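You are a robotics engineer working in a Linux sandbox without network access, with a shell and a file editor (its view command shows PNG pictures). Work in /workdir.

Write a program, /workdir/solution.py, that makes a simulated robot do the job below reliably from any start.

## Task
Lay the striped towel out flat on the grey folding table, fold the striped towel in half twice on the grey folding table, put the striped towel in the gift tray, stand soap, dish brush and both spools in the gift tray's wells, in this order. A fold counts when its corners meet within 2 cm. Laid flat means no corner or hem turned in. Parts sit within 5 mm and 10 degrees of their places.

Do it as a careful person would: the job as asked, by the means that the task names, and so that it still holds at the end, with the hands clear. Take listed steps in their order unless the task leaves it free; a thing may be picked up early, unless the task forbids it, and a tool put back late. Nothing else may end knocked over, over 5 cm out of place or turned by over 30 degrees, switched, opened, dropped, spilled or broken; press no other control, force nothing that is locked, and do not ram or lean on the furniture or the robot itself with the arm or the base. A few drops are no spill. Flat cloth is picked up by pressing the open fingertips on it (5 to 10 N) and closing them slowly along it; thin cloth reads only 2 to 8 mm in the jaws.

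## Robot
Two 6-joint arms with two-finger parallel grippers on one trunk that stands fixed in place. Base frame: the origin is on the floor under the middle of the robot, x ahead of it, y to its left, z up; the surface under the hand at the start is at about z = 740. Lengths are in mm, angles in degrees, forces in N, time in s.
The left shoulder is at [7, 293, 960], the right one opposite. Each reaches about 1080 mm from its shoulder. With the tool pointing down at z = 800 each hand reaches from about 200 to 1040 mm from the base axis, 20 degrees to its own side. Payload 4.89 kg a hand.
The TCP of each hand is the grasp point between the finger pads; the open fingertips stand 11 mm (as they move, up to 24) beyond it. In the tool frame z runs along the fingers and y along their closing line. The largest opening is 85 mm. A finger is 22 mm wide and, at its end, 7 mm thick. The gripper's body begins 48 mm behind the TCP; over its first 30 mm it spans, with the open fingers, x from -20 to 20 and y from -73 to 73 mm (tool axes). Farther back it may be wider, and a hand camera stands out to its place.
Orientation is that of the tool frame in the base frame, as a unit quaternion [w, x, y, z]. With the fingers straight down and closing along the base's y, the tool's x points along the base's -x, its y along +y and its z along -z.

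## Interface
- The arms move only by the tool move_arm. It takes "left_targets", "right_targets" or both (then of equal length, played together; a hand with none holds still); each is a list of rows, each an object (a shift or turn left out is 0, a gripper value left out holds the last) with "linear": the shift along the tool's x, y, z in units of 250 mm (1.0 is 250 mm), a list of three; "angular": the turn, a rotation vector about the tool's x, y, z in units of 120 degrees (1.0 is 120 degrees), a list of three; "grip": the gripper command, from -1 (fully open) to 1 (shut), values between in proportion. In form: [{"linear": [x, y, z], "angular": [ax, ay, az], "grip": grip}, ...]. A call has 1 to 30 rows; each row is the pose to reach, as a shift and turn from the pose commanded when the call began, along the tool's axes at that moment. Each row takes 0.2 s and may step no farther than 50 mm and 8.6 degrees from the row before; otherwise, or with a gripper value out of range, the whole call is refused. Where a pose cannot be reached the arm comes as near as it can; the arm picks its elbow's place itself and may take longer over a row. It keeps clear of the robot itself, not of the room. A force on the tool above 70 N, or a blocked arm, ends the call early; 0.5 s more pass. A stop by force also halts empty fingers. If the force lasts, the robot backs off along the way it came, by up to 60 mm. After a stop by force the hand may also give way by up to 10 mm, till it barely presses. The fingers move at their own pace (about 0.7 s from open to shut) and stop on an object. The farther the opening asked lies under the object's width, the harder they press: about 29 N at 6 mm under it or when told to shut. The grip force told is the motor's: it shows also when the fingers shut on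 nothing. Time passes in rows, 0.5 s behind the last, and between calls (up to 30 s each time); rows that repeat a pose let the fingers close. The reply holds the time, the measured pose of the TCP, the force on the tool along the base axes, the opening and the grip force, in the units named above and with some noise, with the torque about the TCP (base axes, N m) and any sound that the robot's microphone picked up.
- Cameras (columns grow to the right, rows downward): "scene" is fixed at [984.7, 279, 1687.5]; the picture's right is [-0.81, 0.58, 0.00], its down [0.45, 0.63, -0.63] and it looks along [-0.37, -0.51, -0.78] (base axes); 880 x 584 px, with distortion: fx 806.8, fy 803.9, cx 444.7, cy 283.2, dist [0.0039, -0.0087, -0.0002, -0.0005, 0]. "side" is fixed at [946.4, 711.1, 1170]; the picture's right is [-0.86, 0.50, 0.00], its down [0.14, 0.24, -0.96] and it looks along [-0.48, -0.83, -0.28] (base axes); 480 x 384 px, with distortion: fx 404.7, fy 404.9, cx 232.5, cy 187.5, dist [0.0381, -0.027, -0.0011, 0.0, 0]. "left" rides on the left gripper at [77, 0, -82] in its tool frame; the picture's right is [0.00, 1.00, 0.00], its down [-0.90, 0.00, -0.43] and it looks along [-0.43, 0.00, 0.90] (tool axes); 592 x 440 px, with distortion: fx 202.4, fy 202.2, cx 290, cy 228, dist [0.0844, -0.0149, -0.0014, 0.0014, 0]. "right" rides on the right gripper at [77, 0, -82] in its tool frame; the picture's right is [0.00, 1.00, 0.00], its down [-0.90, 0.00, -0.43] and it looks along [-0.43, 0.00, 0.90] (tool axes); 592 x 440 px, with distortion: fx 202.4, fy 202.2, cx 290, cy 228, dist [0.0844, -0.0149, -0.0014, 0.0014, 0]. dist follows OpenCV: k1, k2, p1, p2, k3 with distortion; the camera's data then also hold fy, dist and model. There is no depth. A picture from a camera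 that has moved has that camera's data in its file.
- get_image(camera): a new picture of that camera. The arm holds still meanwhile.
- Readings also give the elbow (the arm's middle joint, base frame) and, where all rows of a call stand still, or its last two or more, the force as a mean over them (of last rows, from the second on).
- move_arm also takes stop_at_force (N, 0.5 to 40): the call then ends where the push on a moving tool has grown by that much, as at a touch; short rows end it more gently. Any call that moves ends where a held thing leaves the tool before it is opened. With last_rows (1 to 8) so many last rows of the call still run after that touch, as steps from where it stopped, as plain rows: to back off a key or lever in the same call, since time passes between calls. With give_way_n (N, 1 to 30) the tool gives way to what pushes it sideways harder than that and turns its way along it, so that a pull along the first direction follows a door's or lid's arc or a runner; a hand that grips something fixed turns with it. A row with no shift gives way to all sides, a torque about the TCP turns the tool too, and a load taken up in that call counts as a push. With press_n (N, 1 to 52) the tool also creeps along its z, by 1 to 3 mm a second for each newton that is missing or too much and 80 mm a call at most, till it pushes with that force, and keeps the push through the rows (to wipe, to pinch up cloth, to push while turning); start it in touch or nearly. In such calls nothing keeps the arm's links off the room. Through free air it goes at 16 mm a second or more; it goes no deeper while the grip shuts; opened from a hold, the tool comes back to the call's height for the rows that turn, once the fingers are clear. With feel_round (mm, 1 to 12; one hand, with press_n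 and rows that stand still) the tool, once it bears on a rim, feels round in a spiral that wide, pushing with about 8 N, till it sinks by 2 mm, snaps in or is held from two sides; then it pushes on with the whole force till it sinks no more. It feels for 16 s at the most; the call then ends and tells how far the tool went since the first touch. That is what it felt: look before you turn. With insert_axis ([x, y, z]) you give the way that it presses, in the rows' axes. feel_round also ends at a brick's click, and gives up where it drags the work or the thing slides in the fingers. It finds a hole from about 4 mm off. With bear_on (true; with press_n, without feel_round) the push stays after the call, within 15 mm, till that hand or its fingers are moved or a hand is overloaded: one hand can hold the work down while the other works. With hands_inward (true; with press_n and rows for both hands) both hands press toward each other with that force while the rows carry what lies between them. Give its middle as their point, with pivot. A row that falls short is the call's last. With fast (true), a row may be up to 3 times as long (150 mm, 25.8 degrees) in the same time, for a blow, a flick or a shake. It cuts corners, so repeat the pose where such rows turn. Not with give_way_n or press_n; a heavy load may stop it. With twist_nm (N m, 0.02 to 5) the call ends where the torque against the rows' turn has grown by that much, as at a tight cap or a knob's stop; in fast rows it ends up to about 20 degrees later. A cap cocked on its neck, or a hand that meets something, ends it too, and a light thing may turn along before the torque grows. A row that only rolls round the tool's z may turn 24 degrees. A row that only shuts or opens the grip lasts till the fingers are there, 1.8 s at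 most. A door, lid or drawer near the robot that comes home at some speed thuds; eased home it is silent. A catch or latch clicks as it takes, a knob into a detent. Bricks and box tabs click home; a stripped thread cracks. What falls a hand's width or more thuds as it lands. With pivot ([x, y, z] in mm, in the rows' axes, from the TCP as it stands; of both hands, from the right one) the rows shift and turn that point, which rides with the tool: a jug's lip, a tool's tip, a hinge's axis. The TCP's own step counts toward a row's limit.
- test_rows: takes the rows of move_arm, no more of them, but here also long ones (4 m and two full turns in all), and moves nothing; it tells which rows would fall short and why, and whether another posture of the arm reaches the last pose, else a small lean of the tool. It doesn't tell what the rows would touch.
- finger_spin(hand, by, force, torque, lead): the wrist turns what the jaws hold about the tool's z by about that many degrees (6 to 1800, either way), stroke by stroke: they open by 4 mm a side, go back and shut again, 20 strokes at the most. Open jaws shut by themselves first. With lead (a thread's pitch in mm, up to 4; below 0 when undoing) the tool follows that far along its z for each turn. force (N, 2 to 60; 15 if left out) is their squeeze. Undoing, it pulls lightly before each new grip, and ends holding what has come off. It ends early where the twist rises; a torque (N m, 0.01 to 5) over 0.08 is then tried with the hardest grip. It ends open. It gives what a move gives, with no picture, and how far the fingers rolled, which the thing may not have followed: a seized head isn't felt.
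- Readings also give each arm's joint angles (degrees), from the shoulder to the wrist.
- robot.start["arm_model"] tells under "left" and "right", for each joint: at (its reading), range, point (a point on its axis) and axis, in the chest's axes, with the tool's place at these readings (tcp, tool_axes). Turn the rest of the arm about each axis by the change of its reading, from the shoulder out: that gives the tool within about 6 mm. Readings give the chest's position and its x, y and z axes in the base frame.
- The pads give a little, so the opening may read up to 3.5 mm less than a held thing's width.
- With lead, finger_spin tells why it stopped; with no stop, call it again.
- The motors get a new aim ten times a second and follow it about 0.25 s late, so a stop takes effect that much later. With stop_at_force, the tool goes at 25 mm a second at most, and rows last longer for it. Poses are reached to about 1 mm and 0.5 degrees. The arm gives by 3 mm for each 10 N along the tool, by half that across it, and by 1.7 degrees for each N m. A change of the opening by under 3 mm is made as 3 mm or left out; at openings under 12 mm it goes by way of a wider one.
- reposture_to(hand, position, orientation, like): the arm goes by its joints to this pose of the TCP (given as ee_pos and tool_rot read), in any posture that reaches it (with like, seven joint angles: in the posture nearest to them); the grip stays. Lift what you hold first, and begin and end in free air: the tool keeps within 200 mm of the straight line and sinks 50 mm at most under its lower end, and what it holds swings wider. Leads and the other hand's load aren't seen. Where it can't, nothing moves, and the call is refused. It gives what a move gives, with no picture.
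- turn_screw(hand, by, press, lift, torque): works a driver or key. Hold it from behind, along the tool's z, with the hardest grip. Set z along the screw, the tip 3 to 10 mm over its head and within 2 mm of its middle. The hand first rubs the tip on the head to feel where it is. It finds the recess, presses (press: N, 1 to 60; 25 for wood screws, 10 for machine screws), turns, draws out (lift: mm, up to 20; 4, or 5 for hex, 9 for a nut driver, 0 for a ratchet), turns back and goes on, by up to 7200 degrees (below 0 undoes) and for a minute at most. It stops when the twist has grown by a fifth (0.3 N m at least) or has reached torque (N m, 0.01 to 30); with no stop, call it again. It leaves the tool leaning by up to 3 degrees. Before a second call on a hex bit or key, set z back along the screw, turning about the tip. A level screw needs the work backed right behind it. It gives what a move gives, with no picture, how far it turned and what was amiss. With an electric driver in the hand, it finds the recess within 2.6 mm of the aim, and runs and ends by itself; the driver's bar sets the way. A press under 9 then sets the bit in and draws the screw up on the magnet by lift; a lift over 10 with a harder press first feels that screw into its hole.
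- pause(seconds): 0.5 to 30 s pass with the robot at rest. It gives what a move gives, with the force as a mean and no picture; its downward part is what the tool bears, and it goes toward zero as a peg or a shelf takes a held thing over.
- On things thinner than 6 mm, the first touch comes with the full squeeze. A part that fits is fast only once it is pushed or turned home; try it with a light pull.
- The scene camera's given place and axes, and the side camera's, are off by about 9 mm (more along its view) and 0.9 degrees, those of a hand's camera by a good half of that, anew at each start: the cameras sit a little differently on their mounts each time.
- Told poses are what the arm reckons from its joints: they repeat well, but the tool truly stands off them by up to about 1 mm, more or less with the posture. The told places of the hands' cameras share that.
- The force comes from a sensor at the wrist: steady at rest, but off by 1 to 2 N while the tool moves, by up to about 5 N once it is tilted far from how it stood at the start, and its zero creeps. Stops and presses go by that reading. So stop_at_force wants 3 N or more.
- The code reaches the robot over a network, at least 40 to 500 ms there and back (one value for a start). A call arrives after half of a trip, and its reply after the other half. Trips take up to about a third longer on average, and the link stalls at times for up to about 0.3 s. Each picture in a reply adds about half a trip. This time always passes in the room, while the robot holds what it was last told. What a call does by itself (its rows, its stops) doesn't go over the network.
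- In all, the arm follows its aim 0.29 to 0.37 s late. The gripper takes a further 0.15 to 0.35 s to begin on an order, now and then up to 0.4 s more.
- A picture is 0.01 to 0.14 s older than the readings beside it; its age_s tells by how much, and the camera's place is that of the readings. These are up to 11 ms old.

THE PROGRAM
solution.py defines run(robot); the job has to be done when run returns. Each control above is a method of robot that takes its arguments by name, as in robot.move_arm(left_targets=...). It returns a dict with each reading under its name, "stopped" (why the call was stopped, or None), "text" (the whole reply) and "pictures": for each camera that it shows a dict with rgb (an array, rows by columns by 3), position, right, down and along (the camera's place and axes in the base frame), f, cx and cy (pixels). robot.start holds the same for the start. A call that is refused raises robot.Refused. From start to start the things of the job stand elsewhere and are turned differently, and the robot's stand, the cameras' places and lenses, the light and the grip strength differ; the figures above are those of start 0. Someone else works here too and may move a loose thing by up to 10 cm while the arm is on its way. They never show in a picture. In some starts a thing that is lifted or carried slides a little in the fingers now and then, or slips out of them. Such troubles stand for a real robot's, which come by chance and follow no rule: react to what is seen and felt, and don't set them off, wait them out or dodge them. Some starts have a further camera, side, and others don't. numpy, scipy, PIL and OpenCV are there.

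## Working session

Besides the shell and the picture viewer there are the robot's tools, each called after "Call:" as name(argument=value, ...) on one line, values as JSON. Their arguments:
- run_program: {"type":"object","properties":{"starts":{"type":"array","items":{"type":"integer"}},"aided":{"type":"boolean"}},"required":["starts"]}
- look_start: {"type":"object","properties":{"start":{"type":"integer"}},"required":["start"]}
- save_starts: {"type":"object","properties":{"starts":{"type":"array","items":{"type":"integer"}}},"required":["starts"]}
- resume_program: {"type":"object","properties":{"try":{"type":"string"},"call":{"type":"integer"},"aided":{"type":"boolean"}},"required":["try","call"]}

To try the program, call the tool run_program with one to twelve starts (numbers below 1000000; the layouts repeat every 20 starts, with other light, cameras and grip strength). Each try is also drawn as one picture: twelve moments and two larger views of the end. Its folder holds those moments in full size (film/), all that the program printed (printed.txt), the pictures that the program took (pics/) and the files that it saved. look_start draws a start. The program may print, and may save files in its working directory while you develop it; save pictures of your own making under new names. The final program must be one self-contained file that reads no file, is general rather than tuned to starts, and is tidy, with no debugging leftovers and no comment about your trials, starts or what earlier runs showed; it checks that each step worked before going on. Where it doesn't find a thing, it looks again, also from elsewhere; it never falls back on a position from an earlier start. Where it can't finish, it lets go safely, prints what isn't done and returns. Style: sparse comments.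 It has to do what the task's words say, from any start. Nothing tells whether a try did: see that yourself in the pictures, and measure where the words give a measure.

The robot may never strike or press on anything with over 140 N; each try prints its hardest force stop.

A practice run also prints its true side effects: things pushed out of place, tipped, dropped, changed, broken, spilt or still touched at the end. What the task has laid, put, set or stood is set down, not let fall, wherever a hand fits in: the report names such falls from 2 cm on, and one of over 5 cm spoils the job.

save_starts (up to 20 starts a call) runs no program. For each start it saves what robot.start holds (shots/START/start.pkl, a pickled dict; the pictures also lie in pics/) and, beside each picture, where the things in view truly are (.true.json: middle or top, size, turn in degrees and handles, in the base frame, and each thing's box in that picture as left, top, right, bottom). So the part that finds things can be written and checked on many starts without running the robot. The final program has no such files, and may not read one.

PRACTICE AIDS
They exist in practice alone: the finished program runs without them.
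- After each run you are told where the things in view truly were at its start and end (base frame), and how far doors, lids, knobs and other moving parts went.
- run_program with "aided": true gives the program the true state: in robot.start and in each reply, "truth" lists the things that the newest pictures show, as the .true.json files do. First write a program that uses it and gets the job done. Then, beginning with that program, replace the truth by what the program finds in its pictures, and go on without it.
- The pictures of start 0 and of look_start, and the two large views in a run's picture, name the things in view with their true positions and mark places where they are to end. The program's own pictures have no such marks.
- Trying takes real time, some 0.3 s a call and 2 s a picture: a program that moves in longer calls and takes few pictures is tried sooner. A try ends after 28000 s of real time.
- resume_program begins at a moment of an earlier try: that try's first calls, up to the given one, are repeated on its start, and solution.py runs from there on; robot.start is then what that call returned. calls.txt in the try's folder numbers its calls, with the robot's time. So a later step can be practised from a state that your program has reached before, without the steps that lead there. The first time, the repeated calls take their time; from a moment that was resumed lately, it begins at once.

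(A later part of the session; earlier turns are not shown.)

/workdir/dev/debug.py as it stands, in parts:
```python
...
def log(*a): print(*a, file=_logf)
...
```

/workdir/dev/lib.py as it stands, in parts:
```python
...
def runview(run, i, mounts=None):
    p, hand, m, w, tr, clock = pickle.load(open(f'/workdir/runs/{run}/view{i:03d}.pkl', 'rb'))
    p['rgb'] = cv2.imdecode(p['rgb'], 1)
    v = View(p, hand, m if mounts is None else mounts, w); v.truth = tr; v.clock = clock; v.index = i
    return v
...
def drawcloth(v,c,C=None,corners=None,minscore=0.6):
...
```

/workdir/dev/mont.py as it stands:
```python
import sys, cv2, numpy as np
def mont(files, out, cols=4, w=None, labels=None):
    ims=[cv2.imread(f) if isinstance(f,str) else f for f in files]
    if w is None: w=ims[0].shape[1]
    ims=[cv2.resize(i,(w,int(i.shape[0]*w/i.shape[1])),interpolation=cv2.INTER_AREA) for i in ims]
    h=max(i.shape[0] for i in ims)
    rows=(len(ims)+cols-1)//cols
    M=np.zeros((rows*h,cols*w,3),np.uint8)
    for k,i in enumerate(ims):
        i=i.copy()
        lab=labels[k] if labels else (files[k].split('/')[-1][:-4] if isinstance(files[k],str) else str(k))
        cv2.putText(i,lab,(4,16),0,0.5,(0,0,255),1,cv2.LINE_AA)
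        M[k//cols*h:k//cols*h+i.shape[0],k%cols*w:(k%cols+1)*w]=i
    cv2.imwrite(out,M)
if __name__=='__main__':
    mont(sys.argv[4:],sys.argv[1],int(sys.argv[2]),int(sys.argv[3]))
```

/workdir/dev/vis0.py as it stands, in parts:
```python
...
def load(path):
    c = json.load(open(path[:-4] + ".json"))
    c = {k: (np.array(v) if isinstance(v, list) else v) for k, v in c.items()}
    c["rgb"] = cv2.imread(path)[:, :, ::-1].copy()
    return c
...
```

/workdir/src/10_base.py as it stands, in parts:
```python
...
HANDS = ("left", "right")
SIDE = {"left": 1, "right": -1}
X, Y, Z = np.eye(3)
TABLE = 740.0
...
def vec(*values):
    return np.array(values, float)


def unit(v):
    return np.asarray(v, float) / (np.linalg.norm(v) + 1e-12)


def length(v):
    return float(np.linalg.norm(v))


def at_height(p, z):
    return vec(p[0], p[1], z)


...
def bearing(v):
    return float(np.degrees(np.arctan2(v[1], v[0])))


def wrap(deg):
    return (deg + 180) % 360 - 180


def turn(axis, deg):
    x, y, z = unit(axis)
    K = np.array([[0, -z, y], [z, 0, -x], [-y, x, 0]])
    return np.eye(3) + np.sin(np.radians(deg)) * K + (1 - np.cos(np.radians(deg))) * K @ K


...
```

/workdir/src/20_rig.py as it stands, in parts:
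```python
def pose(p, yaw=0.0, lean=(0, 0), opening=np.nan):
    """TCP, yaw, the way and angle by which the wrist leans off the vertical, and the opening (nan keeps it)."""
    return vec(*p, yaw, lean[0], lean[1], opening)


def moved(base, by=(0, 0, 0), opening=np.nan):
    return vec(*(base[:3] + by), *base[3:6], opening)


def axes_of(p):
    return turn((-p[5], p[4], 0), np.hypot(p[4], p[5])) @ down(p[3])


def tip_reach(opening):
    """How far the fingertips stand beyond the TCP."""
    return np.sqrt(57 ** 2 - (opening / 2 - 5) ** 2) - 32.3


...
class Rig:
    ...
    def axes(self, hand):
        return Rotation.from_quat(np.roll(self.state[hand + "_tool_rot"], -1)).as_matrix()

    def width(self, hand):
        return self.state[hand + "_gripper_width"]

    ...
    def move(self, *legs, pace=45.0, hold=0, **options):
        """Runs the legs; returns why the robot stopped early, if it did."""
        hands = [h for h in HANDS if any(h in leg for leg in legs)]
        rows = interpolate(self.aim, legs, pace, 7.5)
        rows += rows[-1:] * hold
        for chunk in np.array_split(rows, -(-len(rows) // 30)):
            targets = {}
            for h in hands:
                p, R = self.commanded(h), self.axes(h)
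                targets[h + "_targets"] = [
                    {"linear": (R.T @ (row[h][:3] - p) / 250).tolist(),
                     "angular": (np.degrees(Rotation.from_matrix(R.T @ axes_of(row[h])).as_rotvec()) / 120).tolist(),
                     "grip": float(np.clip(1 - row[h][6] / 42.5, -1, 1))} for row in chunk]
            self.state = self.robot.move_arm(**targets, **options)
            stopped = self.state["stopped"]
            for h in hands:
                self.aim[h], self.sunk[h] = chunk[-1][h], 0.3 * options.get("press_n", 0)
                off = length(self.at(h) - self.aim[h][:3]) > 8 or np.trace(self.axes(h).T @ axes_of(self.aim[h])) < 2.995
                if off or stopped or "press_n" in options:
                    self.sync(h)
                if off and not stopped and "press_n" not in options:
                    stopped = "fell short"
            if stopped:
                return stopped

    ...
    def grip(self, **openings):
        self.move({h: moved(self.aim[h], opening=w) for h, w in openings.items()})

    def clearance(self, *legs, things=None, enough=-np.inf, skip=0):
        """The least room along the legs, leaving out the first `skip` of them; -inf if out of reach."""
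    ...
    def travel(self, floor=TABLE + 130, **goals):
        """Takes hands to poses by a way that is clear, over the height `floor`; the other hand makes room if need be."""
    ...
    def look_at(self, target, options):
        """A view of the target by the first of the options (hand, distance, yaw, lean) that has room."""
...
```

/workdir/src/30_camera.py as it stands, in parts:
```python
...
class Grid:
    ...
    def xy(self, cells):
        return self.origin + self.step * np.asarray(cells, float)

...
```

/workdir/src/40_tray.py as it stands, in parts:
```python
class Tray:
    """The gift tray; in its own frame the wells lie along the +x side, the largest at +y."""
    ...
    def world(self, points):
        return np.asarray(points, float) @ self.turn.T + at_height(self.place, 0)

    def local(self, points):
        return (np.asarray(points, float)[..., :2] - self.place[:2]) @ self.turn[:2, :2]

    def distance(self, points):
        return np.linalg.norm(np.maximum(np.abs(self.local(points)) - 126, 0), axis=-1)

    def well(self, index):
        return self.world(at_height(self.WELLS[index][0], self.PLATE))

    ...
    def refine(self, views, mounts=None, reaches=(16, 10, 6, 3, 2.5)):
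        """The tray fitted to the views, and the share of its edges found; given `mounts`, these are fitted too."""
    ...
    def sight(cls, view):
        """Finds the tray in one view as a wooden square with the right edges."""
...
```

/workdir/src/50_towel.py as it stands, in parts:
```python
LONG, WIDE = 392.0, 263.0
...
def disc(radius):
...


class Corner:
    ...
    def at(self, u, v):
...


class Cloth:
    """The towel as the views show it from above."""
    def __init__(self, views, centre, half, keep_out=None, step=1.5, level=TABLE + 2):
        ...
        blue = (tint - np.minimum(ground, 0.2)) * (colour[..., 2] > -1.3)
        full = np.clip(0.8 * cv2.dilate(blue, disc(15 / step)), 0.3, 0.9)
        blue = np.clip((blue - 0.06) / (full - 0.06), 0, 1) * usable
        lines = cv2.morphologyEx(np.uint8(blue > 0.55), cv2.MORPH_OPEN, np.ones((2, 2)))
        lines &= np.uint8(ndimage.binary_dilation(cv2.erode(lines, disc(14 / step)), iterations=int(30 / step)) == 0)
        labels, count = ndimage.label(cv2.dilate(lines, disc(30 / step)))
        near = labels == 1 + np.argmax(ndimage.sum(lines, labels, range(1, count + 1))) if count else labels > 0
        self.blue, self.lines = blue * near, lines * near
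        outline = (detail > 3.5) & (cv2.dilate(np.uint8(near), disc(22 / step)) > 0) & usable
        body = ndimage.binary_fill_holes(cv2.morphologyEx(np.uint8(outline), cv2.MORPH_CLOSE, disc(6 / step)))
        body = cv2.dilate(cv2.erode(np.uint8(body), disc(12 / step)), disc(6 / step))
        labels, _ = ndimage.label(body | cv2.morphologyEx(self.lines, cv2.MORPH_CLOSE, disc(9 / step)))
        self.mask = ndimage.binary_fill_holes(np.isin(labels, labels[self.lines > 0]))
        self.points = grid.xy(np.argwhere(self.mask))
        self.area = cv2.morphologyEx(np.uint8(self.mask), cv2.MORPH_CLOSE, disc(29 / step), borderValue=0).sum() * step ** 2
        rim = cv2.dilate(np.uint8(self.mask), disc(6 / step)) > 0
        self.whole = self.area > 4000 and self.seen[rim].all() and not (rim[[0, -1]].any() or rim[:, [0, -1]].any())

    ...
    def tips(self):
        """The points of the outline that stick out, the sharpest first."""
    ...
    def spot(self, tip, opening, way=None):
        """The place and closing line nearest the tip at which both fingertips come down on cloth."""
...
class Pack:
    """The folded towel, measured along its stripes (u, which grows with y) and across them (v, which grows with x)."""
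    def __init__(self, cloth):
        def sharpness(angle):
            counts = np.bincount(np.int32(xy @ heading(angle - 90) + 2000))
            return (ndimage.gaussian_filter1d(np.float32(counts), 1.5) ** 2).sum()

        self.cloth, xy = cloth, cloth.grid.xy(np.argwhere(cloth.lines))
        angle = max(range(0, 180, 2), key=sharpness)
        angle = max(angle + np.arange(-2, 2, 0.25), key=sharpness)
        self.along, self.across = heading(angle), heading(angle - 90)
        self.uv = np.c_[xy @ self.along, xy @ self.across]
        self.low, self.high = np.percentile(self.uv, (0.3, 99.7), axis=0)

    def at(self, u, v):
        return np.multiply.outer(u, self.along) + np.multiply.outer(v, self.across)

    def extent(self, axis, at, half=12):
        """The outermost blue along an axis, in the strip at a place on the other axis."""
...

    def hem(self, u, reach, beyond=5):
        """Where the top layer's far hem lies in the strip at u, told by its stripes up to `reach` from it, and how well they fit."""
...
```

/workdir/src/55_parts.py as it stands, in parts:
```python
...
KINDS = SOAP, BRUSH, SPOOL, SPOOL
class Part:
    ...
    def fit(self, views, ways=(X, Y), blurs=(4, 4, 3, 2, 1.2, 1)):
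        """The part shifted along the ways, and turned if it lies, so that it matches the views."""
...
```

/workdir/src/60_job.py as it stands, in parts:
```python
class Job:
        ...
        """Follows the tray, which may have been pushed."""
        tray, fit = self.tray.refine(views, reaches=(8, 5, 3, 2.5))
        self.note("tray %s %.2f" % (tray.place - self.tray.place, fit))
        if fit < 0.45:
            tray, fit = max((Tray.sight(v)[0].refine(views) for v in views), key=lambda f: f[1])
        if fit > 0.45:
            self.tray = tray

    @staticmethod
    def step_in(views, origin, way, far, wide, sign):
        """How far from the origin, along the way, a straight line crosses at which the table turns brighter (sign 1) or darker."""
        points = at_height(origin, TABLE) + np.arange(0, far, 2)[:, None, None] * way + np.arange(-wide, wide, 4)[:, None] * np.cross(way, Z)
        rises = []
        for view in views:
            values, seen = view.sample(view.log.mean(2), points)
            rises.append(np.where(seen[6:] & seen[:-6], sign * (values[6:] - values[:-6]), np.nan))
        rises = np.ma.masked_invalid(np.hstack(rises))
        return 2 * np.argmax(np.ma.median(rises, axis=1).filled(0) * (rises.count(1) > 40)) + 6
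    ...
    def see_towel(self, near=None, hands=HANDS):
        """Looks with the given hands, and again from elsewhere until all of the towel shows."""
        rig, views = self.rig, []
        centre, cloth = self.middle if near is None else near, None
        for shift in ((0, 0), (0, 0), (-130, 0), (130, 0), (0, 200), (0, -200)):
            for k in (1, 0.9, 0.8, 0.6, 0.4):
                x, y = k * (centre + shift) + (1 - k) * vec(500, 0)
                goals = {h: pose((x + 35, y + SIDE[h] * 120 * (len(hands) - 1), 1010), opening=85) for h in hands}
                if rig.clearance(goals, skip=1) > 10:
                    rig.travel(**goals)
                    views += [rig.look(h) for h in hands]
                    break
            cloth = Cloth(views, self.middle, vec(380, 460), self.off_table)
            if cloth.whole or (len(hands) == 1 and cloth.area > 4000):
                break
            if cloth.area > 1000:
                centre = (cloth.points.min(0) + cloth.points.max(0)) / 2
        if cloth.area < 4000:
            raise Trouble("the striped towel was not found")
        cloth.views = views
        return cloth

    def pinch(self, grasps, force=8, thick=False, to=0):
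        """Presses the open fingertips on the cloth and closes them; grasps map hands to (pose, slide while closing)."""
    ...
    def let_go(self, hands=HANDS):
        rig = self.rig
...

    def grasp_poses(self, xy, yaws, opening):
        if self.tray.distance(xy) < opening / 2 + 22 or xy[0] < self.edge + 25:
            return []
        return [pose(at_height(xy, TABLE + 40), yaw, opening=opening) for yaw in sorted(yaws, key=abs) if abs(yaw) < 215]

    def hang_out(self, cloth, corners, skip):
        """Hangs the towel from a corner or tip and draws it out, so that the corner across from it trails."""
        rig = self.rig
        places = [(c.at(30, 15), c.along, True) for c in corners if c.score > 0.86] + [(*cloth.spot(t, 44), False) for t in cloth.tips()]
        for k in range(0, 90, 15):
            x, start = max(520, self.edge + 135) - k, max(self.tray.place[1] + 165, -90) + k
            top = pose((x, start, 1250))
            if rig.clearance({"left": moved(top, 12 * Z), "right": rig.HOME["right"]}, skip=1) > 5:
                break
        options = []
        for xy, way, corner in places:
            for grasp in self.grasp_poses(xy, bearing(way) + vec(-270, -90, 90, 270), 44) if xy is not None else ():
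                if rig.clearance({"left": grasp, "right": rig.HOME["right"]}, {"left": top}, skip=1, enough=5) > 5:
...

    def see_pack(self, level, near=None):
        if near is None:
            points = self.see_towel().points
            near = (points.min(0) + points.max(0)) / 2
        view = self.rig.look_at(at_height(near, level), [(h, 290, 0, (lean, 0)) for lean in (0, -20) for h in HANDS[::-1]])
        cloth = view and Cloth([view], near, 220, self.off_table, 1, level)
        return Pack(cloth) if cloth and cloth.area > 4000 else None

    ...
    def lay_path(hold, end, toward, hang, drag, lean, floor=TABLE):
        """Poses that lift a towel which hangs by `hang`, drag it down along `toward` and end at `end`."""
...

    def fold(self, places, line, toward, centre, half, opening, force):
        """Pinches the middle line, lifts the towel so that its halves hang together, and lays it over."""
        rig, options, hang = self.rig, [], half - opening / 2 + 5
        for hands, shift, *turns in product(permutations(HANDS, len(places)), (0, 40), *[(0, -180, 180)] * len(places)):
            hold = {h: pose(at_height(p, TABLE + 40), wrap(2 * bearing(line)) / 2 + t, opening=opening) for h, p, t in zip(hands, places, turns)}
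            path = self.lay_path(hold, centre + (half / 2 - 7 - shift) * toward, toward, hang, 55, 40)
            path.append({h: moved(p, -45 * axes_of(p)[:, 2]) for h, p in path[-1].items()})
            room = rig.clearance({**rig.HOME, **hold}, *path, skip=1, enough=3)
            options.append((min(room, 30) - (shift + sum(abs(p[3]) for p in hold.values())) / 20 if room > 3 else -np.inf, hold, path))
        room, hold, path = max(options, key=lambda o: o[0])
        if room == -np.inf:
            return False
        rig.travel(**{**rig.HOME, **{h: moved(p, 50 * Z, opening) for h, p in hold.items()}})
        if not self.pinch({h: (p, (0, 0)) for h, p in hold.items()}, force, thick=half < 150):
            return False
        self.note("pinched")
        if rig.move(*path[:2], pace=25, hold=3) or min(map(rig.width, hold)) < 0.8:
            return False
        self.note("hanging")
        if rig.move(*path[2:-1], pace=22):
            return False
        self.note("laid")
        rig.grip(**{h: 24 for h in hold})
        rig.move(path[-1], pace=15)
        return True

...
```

View /workdir/start0/pics/000_scene.png

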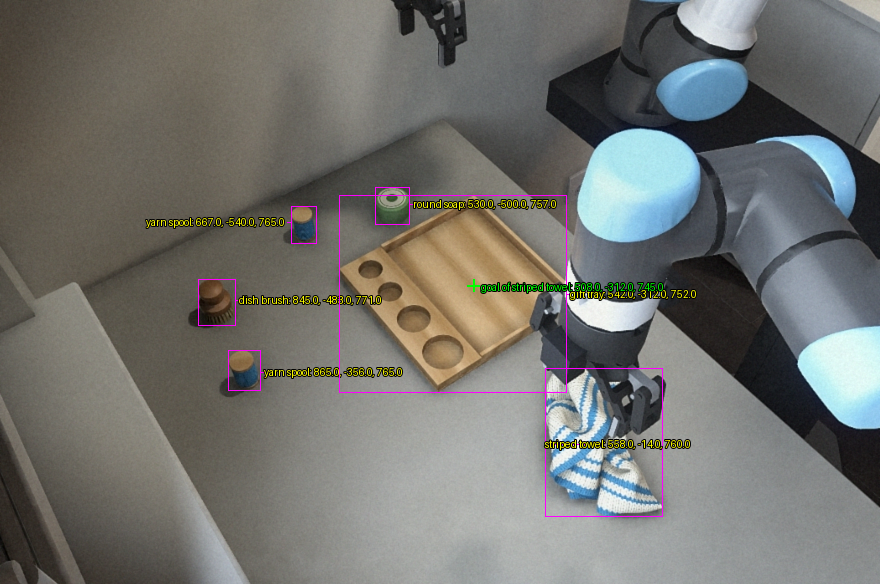

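```bash
cd /workdir; grep -h "F1\|F2\|TRAY" runs/031_start*/printed.txt | cut -c1-200; cat dev/lib.py; cat dev/t19.py; ls runs | cut -c1-3 | uniq -c | tail -14
```

```text
F1 size [195. 266.] ang 90 true [[-6,3,1],[-3,-3,3],[0,-269,4],[0,-265,1]] hem -4.5/0.94 -4.0/0.93 max 272
F2 size [196.1 120.7] ang 89 true [[-7,2,2],[-6,-12,9],[-5,-7,1],[-8,-2,1]] hem -11.0/0.74 -10.0/0.89 max 16
    pack = job.see_pack(TABLE + 15, bay); packlog(job, pack, "TRAY", 112)
F1 size [195.9 267. ] ang 90 true [[-1,-268,8],[-3,-265,6],[-5,0,1],[0,-2,4]] hem -2.0/0.93 -2.0/0.93 max 268
F2 size [197. 119.] ang 90 true [[6,-8,1],[0,0,1],[-10,3,5],[-1,-13,7]] hem -13.0/0.95 -13.0/0.93 max 20
TRAY size [199.  128.4] ang 90 true [[5,-9,6],[-4,1,6],[-15,2,9],[-5,-24,15]] hem -23.0/0.56 -28.0/0.57 max 28
F1 size [194. 264.] ang 90 true [[-1,-266,1],[-5,-264,14],[0,0,3],[-3,1,1]] hem 0.0/0.95 0.5/0.92 max 267
F2 size [194.2 117.9] ang 90 true [[1,-1,2],[1,-9,1],[1,-13,7],[-6,-12,6]] hem -12.0/0.93 -12.0/0.95 max 14
TRAY size [197.3 116.8] ang 88 true [[-1,-5,7],[-2,-8,6],[-2,-16,15],[-6,-17,12]] hem -16.5/0.58 -13.5/0.58 max 14
F1 size [194.8 265.7] ang 90 true [[0,-267,2],[-3,-266,1],[-4,1,1],[0,-1,6]] hem -1.0/0.92 -1.0/0.95 max 268
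F2 size [197.2 118.3] ang 90 true [[4,-15,7],[-5,2,2],[-8,3,3],[-7,-10,12]] hem -11.5/0.96 -12.0/0.94 max 22
TRAY size [188.5  76.9] ang 85 true [[10,-79,6],[-5,-57,6],[0,-42,1],[6,12,1]] hem -26.0/0.45 -16.0/0.47 max 91
F1 size [196. 269.] ang 89 true [[-6,-273,3],[-2,-264,2],[-1,2,5],[1,-8,1]] hem 2.0/0.94 1.0/0.93 max 275
F2 size [204.8 136. ] ang 90 true [[-29,6,1],[-20,-16,1],[0,-20,5],[-7,-18,1]] hem -19.0/0.87 -18.5/0.74 max 39
TRAY size [188.8  60.1] ang 100 true [[-23,-15,8],[-5,-67,6],[17,-7,21],[6,-19,14]] hem -14.0/0.56 -2.0/0.60 max 66
F1 size [194. 264.] ang 90 true [[0,-266,5],[-1,-267,1],[-2,1,1],[-1,-1,4]] hem 0.0/0.95 0.0/0.90 max 268
F2 size [198. 124.] ang 90 true [[6,-20,1],[-5,-2,1],[-5,-14,5],[-8,-19,8]] hem -17.5/0.94 -18.0/0.91 max 21
TRAY size [197. 124.] ang 90 true [[6,-25,6],[0,-9,6],[-2,-20,9],[-10,-24,12]] hem -24.5/0.59 -24.0/0.51 max 19
F1 size [195. 264.] ang 90 true [[0,-265,2],[0,-264,1],[-7,1,1],[-3,-6,13]] hem 0.0/0.91 0.0/0.95 max 266
F2 size [197. 117.] ang 90 true [[4,-15,5],[-4,2,9],[-11,-1,8],[-8,-15,20]] hem -11.0/0.95 -11.0/0.93 max 21
TRAY size [198.9 119.7] ang 89 true [[6,-23,10],[-4,-3,14],[-12,-2,12],[-8,-18,23]] hem -13.0/0.62 -15.5/0.46 max 27
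import json, glob, sys, time, os, pickle
for _f in sorted(glob.glob('/workdir/src/*.py')): exec(compile(open(_f).read(), _f, 'exec'))
np.set_printoptions(suppress=True, precision=1, linewidth=200)
sys.path.insert(0, '/workdir/dev')
from mont import mont
def loadpic(path):
    c = json.load(open(path[:-4] + ".json"))
    c["rgb"] = cv2.imread(path)[:, :, ::-1].copy()
    return c
def loadview(path, mounts, opening=85.0):
    return View(loadpic(path), 'left' if 'left' in os.path.basename(path) else 'right', mounts, opening)
import functools
@functools.cache
def truth(n):
    return json.load(open(f'/workdir/shots/{n%20}/pics/000_scene.true.json'))['things']
def thing(n, name, key):
    return [np.array(t[key]) for t in truth(n) if t['name'] == name and key in t]
def runview(run, i, mounts=None):
    p, hand, m, w, tr, clock = pickle.load(open(f'/workdir/runs/{run}/view{i:03d}.pkl', 'rb'))
    p['rgb'] = cv2.imdecode(p['rgb'], 1)
    v = View(p, hand, m if mounts is None else mounts, w); v.truth = tr; v.clock = clock; v.index = i
    return v
def runviews(run, mounts=None):
    return [runview(run, i, mounts) for i in range(len(glob.glob(f'/workdir/runs/{run}/view*.pkl')))]
def bgr(im): return np.ascontiguousarray(im[:, :, ::-1])
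def px(g, xy): return tuple(np.round(g.cell(xy))[::-1].astype(int).tolist())
def drawcloth(v,c,C=None,corners=None,minscore=0.6):
    g=c.grid; vs=v if isinstance(v,list) else [v]
    im=np.zeros((*g.shape,3),np.uint8); best=np.zeros(g.shape); P=g.points(742)
    for v in vs:
        t,s=v.sample(v.rgb,P); near=s/np.linalg.norm(P-v.pose()[0],axis=2); im[near>best]=t[near>best]; best=np.maximum(best,near)
    im=bgr(im)
    cs,_=cv2.findContours(np.uint8(c.mask),cv2.RETR_LIST,cv2.CHAIN_APPROX_NONE); cv2.drawContours(im,cs,-1,(0,255,0),1)
    if C is not None:
        for k,p in enumerate(C): cv2.circle(im,px(g,p),4,(0,0,255),1); cv2.putText(im,str(k),tuple(np.add(px(g,p),(5,-3)).tolist()),0,0.35,(0,0,255))
    for k in corners or []:
        if k.score>minscore:
            col=(255,0,255) if k.hem else (0,140,255)
            cv2.line(im,px(g,k.xy),px(g,k.at(34,0)),col,2); cv2.line(im,px(g,k.xy),px(g,k.at(0,54)),col,1)
            cv2.putText(im,'%.0f'%(k.score*100),px(g,k.at(-22,-22)),0,0.45,(0,0,0),1,cv2.LINE_AA)
    return im
exec(open('/workdir/dev/lib.py').read())
import re
ims=[]
for n in (0,1,3,6,8,11,12):
    run='031_start%d'%n; L=open('/workdir/runs/%s/log.txt'%run).read().split('\n')
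    for i,l in enumerate(L):
        m=re.match(r'TOWEL (F1|F2|TRAY) (\[\[.*\]\])',l)
        if m:
            C=np.array(eval(m.group(2))); v=runview(run,int(L[i-1].split()[2])); lev={'F1':745,'F2':750,'TRAY':755}[m.group(1)]
            ctr=v.pose()[0][:2]+(45,0); c=Cloth([v],ctr,220,None,1,lev); p=Pack(c); reach=255 if m.group(1)=='F1' else 112
            uv=c.points@np.array([p.along,p.across]).T
            print(n,m.group(1),c.whole,'size',p.high-p.low,'body',np.ptp(uv,axis=0),'ulen',[round(np.ptp(p.extent(0,v_,18))) for v_ in (p.low[1]+16,p.high[1]-18)],'vlen',[round(np.ptp(p.extent(1,u))) for u in (p.low[0]+20,p.high[0]-20)],'hem',['%.0f/%.2f'%(p.hem(u,reach)[0]-p.high[1],p.hem(u,reach)[1]) for u in (p.low[0]+25,p.high[0]-22)],'max %.0f'%np.linalg.norm(C[:,None]-C,axis=2).max())
      1 029
      1 030
     10 031
      1 032
      1 033
      1 034
      1 035
      1 036
      1 037
      1 038
      1 039
      1 040
      1 041
     12 042
```

```bash
cd /workdir; cat > dev/t20.py <<'EOF'
exec(open('/workdir/dev/lib.py').read())
import re
ims=[]
for n in (1,3,6,8,11,12):
    run='031_start%d'%n; L=open('/workdir/runs/%s/log.txt'%run).read().split('\n')
    place=pickle.load(open('/workdir/runs/%s/job.pkl'%run,'rb'))[0]; tray=Tray(*place)
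    for i,l in enumerate(L):
        m=re.match(r'TOWEL (TRAY) (\[\[.*\]\])',l)
        if m:
            C=np.array(eval(m.group(2))); v=runview(run,int(L[i-1].split()[2]))
            ctr=tray.world(at_height(Tray.BAY[0],0))[:2]; c=Cloth([v],ctr,160,None,1,755)
            im=drawcloth(v,c,C); t=c.colour[...,2]-c.colour[...,0]
            ims+= [im, cv2.applyColorMap(np.uint8(np.clip(128+t*160,0,255)),cv2.COLORMAP_JET), cv2.cvtColor(np.uint8(c.blue*255),cv2.COLOR_GRAY2BGR)]
cv2.imwrite('/tmp/a.png',np.vstack([np.hstack(ims[i:i+6]) for i in range(0,18,6)]))
EOF
python3 dev/t20.py
```

```text
(no output)
```

View /tmp/a.png

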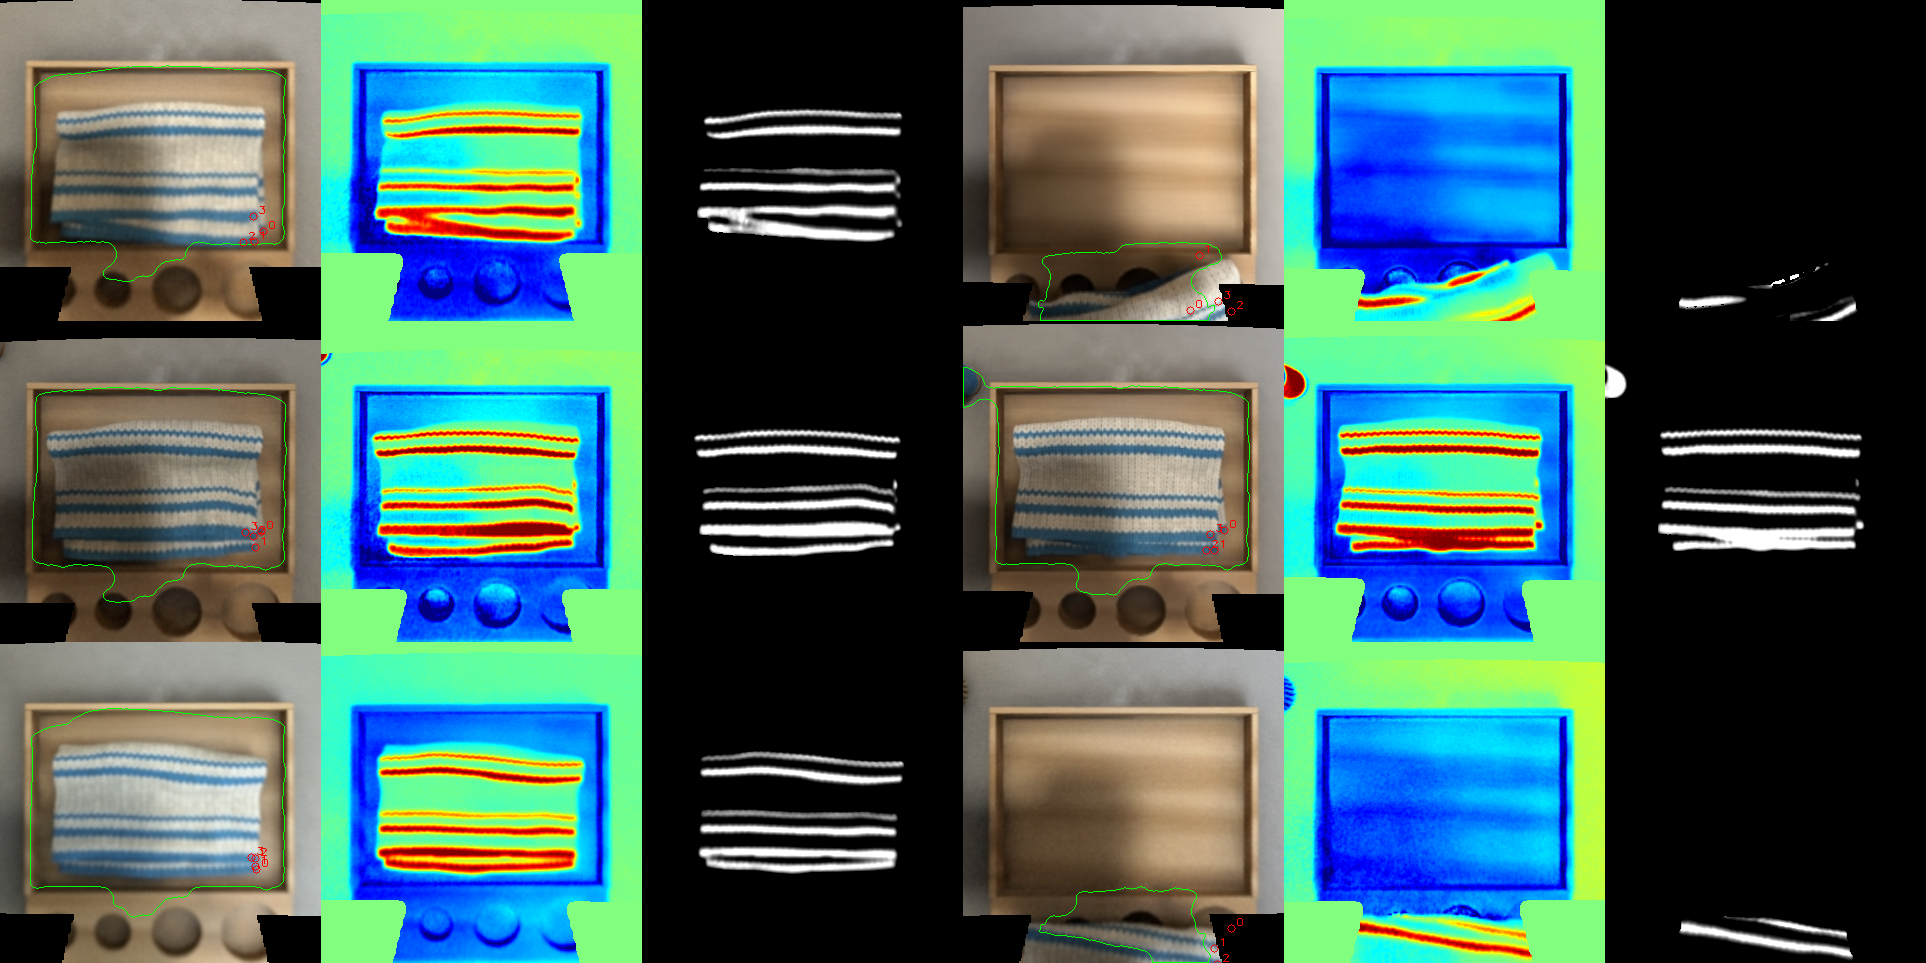

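```bash
cd /workdir; cp -r src src_bak_042; python3 - <<'EOF'
import re
def sub(path, old, new, count=1):
    s = open(path).read()
    assert s.count(old) >= 1, (path, old)
    open(path, 'w').write(s.replace(old, new, count))

# rig: more slack after a press
sub('src/20_rig.py', """                self.aim[h], self.sunk[h] = chunk[-1][h], 0.3 * options.get("press_n", 0)
                off = length(self.at(h) - self.aim[h][:3]) > 8 or np.trace(self.axes(h).T @ axes_of(self.aim[h])) < 2.995
""", """                slack = 18 if self.sunk[h] else 8
                self.aim[h], self.sunk[h] = chunk[-1][h], 0.3 * options.get("press_n", 0)
                off = length(self.at(h) - self.aim[h][:3]) > slack or np.trace(self.axes(h).T @ axes_of(self.aim[h])) < 2.995
""")
# tray
sub('src/40_tray.py', """    def well(self, index):
""", """    def depth_in_bay(self, points):
        return (self.BAY[1] - np.abs(self.local(points) - self.BAY[0])).min(-1)

    def bay(self):
        return self.world(at_height(self.BAY[0], 0))[:2]

    def well(self, index):
""")
sub('src/50_towel.py', """        outline = (detail > 3.5) & (cv2.dilate(np.uint8(near), disc(22 / step)) > 0) & usable
""", """        wood = cv2.morphologyEx(np.uint8(tint < -0.4), cv2.MORPH_OPEN, disc(8 / step))
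        outline = (detail > 3.5) & (cv2.dilate(np.uint8(near), disc(22 / step)) > cv2.dilate(wood, disc(12 / step))) & usable
""")
J = 'src/60_job.py'
sub(J, """        if self.tray.distance(xy) < opening / 2 + 22 or xy[0] < self.edge + 25:
""", """        if max(self.tray.distance(xy) - 8, self.tray.depth_in_bay(xy)) < opening / 2 + 14 or xy[0] < self.edge + 25:
""")
sub(J, """            cloth = Cloth(views, self.middle, vec(380, 460), self.off_table)
""", """            cloth = Cloth(views, self.middle - (0, 35), vec(380, 495), self.off_table)
""")
sub(J, """ + [(*cloth.spot(t, 44), False) for t in cloth.tips()]
""", """
        places += [(*cloth.spot(t, 44), False) for t in (*cloth.tips(), cloth.points.mean(0))]
""")
s = open(J).read()
a, b = s.index("    def see_pack("), s.index("    @staticmethod\n    def lay_path")
s = s[:a] + '''    def see_pack(self, near, level, keep_out=None):
        """The folded towel from straight above; it is sought if it does not lie near the place."""
        for attempt in range(3):
            view = self.rig.look_at(at_height(near, level), [(h, 290, 0, (lean, 0)) for lean in (0, -20) for h in HANDS[::-1]])
            cloth = view and Cloth([view], near, 220, keep_out or self.off_table, 1, level)
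            pack = Pack(cloth) if cloth and cloth.area > 4000 else None
            if keep_out or (pack and length(pack.middle - near) < 25):
                break
            points = (cloth if pack else self.see_towel()).points
            near = (points.min(0) + points.max(0)) / 2
        return pack

''' + s[b:]
a = s.index("    def fold(self")
s = s[:a] + '''    def fold(self, places, line, toward, centre, half, opening, force, to=0):
        """Pinches the middle line, lifts the towel so that its halves hang together, and lays it over."""
        rig, options, hang = self.rig, [], half - opening / 2 + 5
        for hands, shift, *turns in product(permutations(HANDS), (0, 40), (0, -180, 180), (0, -180, 180)):
            hold = {h: pose(at_height(p, TABLE + 40), wrap(2 * bearing(line)) / 2 + t, opening=opening) for h, p, t in zip(hands, places, turns)}
            path = self.lay_path(hold, centre + (half / 2 - 7 - shift) * toward, toward, hang, 55, 40)
            path.append({h: moved(p, -45 * axes_of(p)[:, 2]) for h, p in path[-1].items()})
            room = rig.clearance(hold, *path, skip=1, enough=3)
            options.append((min(room, 30) - (shift + sum(abs(p[3]) for p in hold.values())) / 20 if room > 3 else -np.inf, hold, path))
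        room, hold, path = max(options, key=lambda o: o[0])
        if room > 3 - 30 and min(self.tray.distance(places)) > opening / 2 + 15:
            rig.travel(**{h: moved(p, 50 * Z, opening) for h, p in hold.items()})
            if to and self.two_stage:
                self.pinch({h: (p, (0, 0)) for h, p in hold.items()}, force, True, 14)
                rig.move({h: moved(rig.aim[h], 3 * Z, 80) for h in HANDS})
            if self.pinch({h: (p, (0, 0)) for h, p in hold.items()}, force, to > 0, to):
                self.note("pinched")
                if not rig.move(*path[:2], pace=25, hold=3) and min(map(rig.width, HANDS)) > 0.8 and not rig.move(*path[2:-1], pace=22):
                    self.note("laid")
                    rig.grip(left=24, right=24)
                    rig.move(path[-1], pace=15)
        self.put_down()
        return np.mean([p[:2] for p in path[-2].values()], axis=0) - (half / 2 - 7) * toward

    def fold_long(self, ring):
        a, b = ring[:2].mean(0), ring[2:].mean(0)
        line = unit(b - a)
        return self.fold([a + 15 * line, b - 15 * line], line, -Y[:2], self.middle, LONG / 2, 38, 8)

    def fold_across(self, pack):
        places = [pack.at(u, pack.extent(1, u).mean() + self.bias) for u in (pack.high[0] - 22, pack.high[0] - 170)]
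        self.note("line %s" % [pack.hem(u, 255)[0] - pack.extent(1, u).mean() for u in (pack.high[0] - 22, pack.high[0] - 170)])
        return self.fold(places, pack.along, -X[:2], vec(max(self.middle[0], 600), self.middle[1]), WIDE / 2 + 7, *self.second, 7)

    def stow(self, pack, grip=63):
        """Takes the packet by its last crease, with one finger of each hand on it and one beside it, and lays it in the bay."""
        rig, opening, inward, toward = self.rig, grip + 10, pack.across, -self.tray.turn[:2, 0]
        crease = pack.hem((pack.low[0] + pack.high[0]) / 2, 112)[0] - 124
        hold = {h: pose(at_height(pack.at(u, crease + grip - opening / 2), TABLE + 40), bearing(inward) - 90 * SIDE[h], opening=opening)
                for h, u in (("left", pack.high[0] - 22), ("right", pack.low[0] + 24))}
        held = {h: moved(p, at_height(opening / 2 * inward, 0)) for h, p in hold.items()}
        for drag, lean in product((45, 25, 5), (0, 12, 24, 36)):
            path = self.lay_path(held, self.tray.bay() + (80 - grip) * toward, toward, 139 - grip, drag, 0, Tray.FLOOR)
            path = [{h: moved(p, rise * Z) + pose(0 * Z, 0, k * lean * toward, 0) for h, p in path[i].items()}
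                    for i, rise, k in ((0, 30, 0), (1, 30, 1), (1, 14, 1), (2, 10, 0.8), (3, 0, 0.1), (4, 0, 0))]
            if rig.clearance(hold, *path, skip=1, enough=0) > 0 and rig.clearance({"left": moved(path[1]["left"], 15 * X)}, skip=1) > -np.inf:
                break
        else:
            return
        self.note("stow drag %d lean %d" % (drag, lean))
        rig.travel(**{h: moved(p, 50 * Z, opening) for h, p in hold.items()})
        if self.pinch({h: (p, opening / 2 * inward) for h, p in hold.items()}, thick=True, to=self.stow_to):
            self.note("stow pinched")
            if not (rig.move(path[0], pace=25, hold=3) or rig.move(*path[1:3], pace=30, hold=3) or rig.move(*path[3:], pace=22)):
                rig.move({h: moved(rig.aim[h]) for h in HANDS}, hold=5, press_n=6)
                self.note("stow down")
                rig.move(*({h: moved(rig.aim[h], at_height(w / 2 * toward, tip_reach(w) - tip_reach(0)), w) for h in HANDS}
                           for w in np.linspace(16, grip - 4, 4)), press_n=6)
                rig.move({h: moved(rig.aim[h], 90 * Z) for h in HANDS})
        self.put_down()

    def put_down(self):
        """Lowers whatever cloth the hands still hold, opens them and lifts them clear."""
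        rig = self.rig
        holding = [h for h in HANDS if rig.aim[h][6] < 12 and rig.width(h) > 0.8 and rig.aim[h][2] > TABLE + 70]
        if holding:
            rig.move({h: moved(rig.aim[h], (TABLE + 70 - rig.aim[h][2]) * Z) for h in holding}, pace=35)
        self.let_go()

    def see_bay(self):
        return self.see_pack(self.tray.bay(), TABLE + 15, lambda points: self.tray.depth_in_bay(points) < -25)

    def note(self, *a, **k):
        pass


'''
open(J, 'w').write(s)
sub('src/50_towel.py', """        self.low, self.high = np.percentile(self.uv, (0.3, 99.7), axis=0)
""", """        self.low, self.high = np.percentile(self.uv, (0.3, 99.7), axis=0)
        self.size, self.middle = self.high - self.low, self.at(*(self.low + self.high) / 2)
""")
EOF
sed -i 's/if room > 3 - 30 and/if room > -np.inf and/' src/60_job.py
cat > dev/p6.py <<'EOF'
exec(open('/workdir/dev/lib.py').read())
import re, copy
def clipped(kind):
    k = copy.copy(kind); k.pieces = [(l, [(max(z, 14), r) for z, r in rings]) for l, rings in kind.pieces if rings[-1][0] > 14]; return k
for run in sorted(glob.glob('/workdir/runs/042_start*'))[:12]:
    run = os.path.basename(run); L = open('/workdir/runs/%s/log.txt' % run).read().split('\n')
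    looks = []; out = []
    tray = None
    for l in L:
        if l.startswith('  look'): looks.append(int(l.split()[2]))
        if ' well 0 ' in l:
            views = [runview(run, i) for i in looks[-4:]]
            if tray is None: tray = Tray.sight(views[1])[0]
            tray = tray.refine(views)[0]
            T = views[-1].truth; row = []
            for i, kind in enumerate(KINDS):
                place = at_height(tray.well(i), Tray.FLOOR + kind.height / 2)
                isin = any(length(np.array(o['centre']) - place) < 8 for v in views for o in v.truth if 'centre' in o)
                p = Part(clipped(kind), place).fit(views, (X, Y, Z), (2, 1.5, 1))
                p0 = Part(clipped(kind), place).fit(views, blurs=())
                row.append('%s%5.2f/%5.2f %4.1f %4.1f' % ('*' if isin else ' ', p0.score, p.score, length((p.middle - place)[:2]), (p.middle - place)[2]))
            out.append(' | '.join(row))
    print(run); print('\n'.join([out[0], out[2], out[-1]]))
EOF
python3 dev/p6.py
```

```text
042_start21
 -1.25/-1.25  2.2  0.8 |   0.08/ 0.07  3.0 -7.0 |  -0.44/-0.43  1.3 -3.6 |  -0.42/-0.42  1.3  0.3
* 0.61/ 0.69  2.3 -1.1 | * 0.29/ 0.38  2.7 -4.0 |  -0.90/-0.86  1.7 -0.5 |  -0.69/-0.68  3.1 -0.1
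* 0.49/ 0.53  2.2  1.3 | * 0.32/ 0.39  3.8 -3.2 | * 0.48/ 0.83  2.3 -3.8 | * 0.52/ 0.58  1.6 -2.5
042_start22
 -1.09/-1.09  1.3  1.3 |  -0.03/-0.04  2.0  1.6 |  -0.41/-0.41  0.5  2.5 |  -0.41/-0.41  1.9  3.3
* 0.54/ 0.57  1.1 -0.8 | * 0.25/ 0.27  4.7 -3.2 |  -0.89/-0.82  3.0  0.4 |  -0.70/-0.70  3.1  1.5
* 0.51/ 0.53  0.9  0.0 | * 0.24/ 0.39  5.1 -3.1 |  -0.39/-0.39  0.6  3.2 |  -0.42/-0.42  2.0  3.7
042_start23
 -1.05/-1.02  3.4 -8.4 |   0.07/ 0.06  3.4 -0.2 |  -0.46/-0.46  0.6  1.1 |  -0.48/-0.48  1.9  3.7
* 0.29/ 0.41  3.1  0.3 | * 0.43/ 0.46  1.5 -2.5 |  -0.75/-0.73  1.6  1.1 |  -0.80/-0.76  3.8  0.0
* 0.26/ 0.31  2.6  1.1 | * 0.42/ 0.45  2.1 -3.4 | * 0.41/ 0.78  2.3 -3.6 | * 0.42/ 0.45  1.3 -4.1
042_start26
 -1.26/-1.25  1.4 -0.5 |   0.05/ 0.05  1.3 -0.8 |  -0.44/-0.44  1.4  0.7 |  -0.52/-0.51  2.2  0.4
* 0.72/ 0.74  0.7 -0.2 | * 0.38/ 0.45  3.4 -0.2 |  -0.76/-0.52  2.3  2.3 |  -0.78/-0.78  3.0 -0.0
* 0.57/ 0.58  1.2  0.5 | * 0.35/ 0.42  2.2 -1.9 | * 0.64/ 0.83  0.9 -4.1 | * 0.41/ 0.44  1.4 -3.5
042_start27
 -1.15/-1.14  4.9 -8.4 |  -0.06/-0.07  3.5 -6.1 |  -0.44/-0.43  1.1  2.2 |  -0.36/-0.36  1.0  1.8
* 0.44/ 0.51  2.1  0.8 | * 0.46/ 0.54  3.5 -1.0 |  -0.92/-0.81  3.8 -0.0 |  -0.64/-0.65  2.2  2.0
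* 0.36/ 0.40  1.8  0.7 | * 0.48/ 0.54  4.0 -1.0 | * 0.77/ 0.90  1.0 -3.7 | * 0.62/ 0.71  1.4 -2.6
042_start29
 -1.24/-1.23  7.2 11.0 |   0.08/ 0.07  1.4 -2.1 |  -0.41/-0.41  0.8  0.7 |  -0.49/-0.49  0.8  2.5
* 0.71/ 0.73  0.6  0.1 | * 0.34/ 0.38  2.1 -1.1 |  -0.94/-0.85  3.8  0.4 |  -0.72/-0.72  3.4  2.9
* 0.66/ 0.66  0.8  0.7 | * 0.34/ 0.38  1.9 -2.8 | * 0.69/ 0.91  1.6 -3.8 | * 0.59/ 0.67  1.4 -5.3
042_start30
 -1.24/-1.26  3.0  0.8 |   0.07/ 0.06  1.8 -2.2 |  -0.47/-0.47  0.3 -0.0 |  -0.46/-0.46  0.4 -0.3
* 0.71/ 0.71  0.8 -0.1 | * 0.37/ 0.40  0.6 -3.5 |  -1.08/-1.14 12.2 18.9 |  -0.77/-0.73  3.4 -0.6
* 0.63/ 0.62  0.9  1.5 | * 0.39/ 0.42  1.1 -3.9 | * 0.49/ 0.89  1.5 -5.4 | * 0.47/ 0.57  2.4 -4.7
042_start32
 -1.31/-1.29  2.3 -4.3 |   0.06/ 0.05  3.9 -8.3 |  -0.35/-0.36  2.0  2.0 |  -0.42/-0.41  2.1 -2.4
* 0.69/ 0.73  1.3 -0.9 | * 0.37/ 0.43  2.9 -2.6 |  -0.91/-0.84  2.8  0.4 |  -0.69/-0.67  2.1 -1.4
* 0.60/ 0.61  1.0  0.6 | * 0.38/ 0.42  2.7 -3.8 | * 0.67/ 0.82  1.0 -4.2 | * 0.48/ 0.51  2.4 -3.6
042_start36
 -1.23/-1.23  5.5  7.1 |   0.09/ 0.08  2.3 -3.2 |  -0.47/-0.47  1.6  5.4 |  -0.61/-0.60  2.4  0.2
* 0.57/ 0.62  2.1 -3.0 | * 0.38/ 0.42  1.1 -3.0 |  -1.07/-1.09  9.3 14.2 |  -0.82/-0.83  3.8  4.5
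* 0.47/ 0.48  1.6  1.5 | * 0.35/ 0.39  2.0 -1.3 | * 0.57/ 0.89  2.3 -4.1 | * 0.46/ 0.59  2.1 -4.5
042_start37
 -1.22/-1.22  0.8 -0.7 |   0.09/ 0.08  2.0 -1.7 |  -0.37/-0.37  1.2  1.8 |  -0.54/-0.53  0.5  2.5
* 0.70/ 0.71  0.3 -0.6 |  -0.07/ 0.05  5.1 -14.7 |  -0.99/-1.08  2.0  7.6 |  -0.79/-0.81  2.3  3.0
* 0.65/ 0.65  0.9  0.9 | * 0.32/ 0.33  1.0  0.4 | * 0.47/ 0.81  1.9 -4.8 | * 0.79/ 0.83  0.8 -3.6
042_start38
 -1.13/-1.11  6.7 -11.4 |  -0.02/-0.03  3.2 -6.2 |  -0.39/-0.38  1.0 -1.2 |  -0.36/-0.38  0.4  2.6
* 0.44/ 0.50  2.3 -0.7 | * 0.39/ 0.52  4.7 -0.2 |  -0.91/-0.83  3.3  0.8 |  -0.63/-0.63  2.0  1.2
* 0.34/ 0.36  1.8  0.7 | * 0.42/ 0.53  5.1 -1.9 | * 0.62/ 0.75  1.1 -3.7 | * 0.67/ 0.68  1.8 -1.8
042_start39
 -1.05/-1.06  1.0 -0.1 |  -0.04/-0.05  2.1  1.3 |  -0.42/-0.42  0.6  1.5 |  -0.41/-0.40  2.1  3.9
* 0.39/ 0.45  2.4 -1.6 |  -0.06/ 0.01  0.7 -12.2 |  -0.91/-0.85  3.1 -0.1 |  -0.69/-0.69  2.9  1.9
* 0.42/ 0.44  3.3  1.9 | * 0.37/ 0.38  1.6 -1.3 | * 0.70/ 0.92  1.5 -3.7 | * 0.76/ 0.93  1.1 -3.6
```

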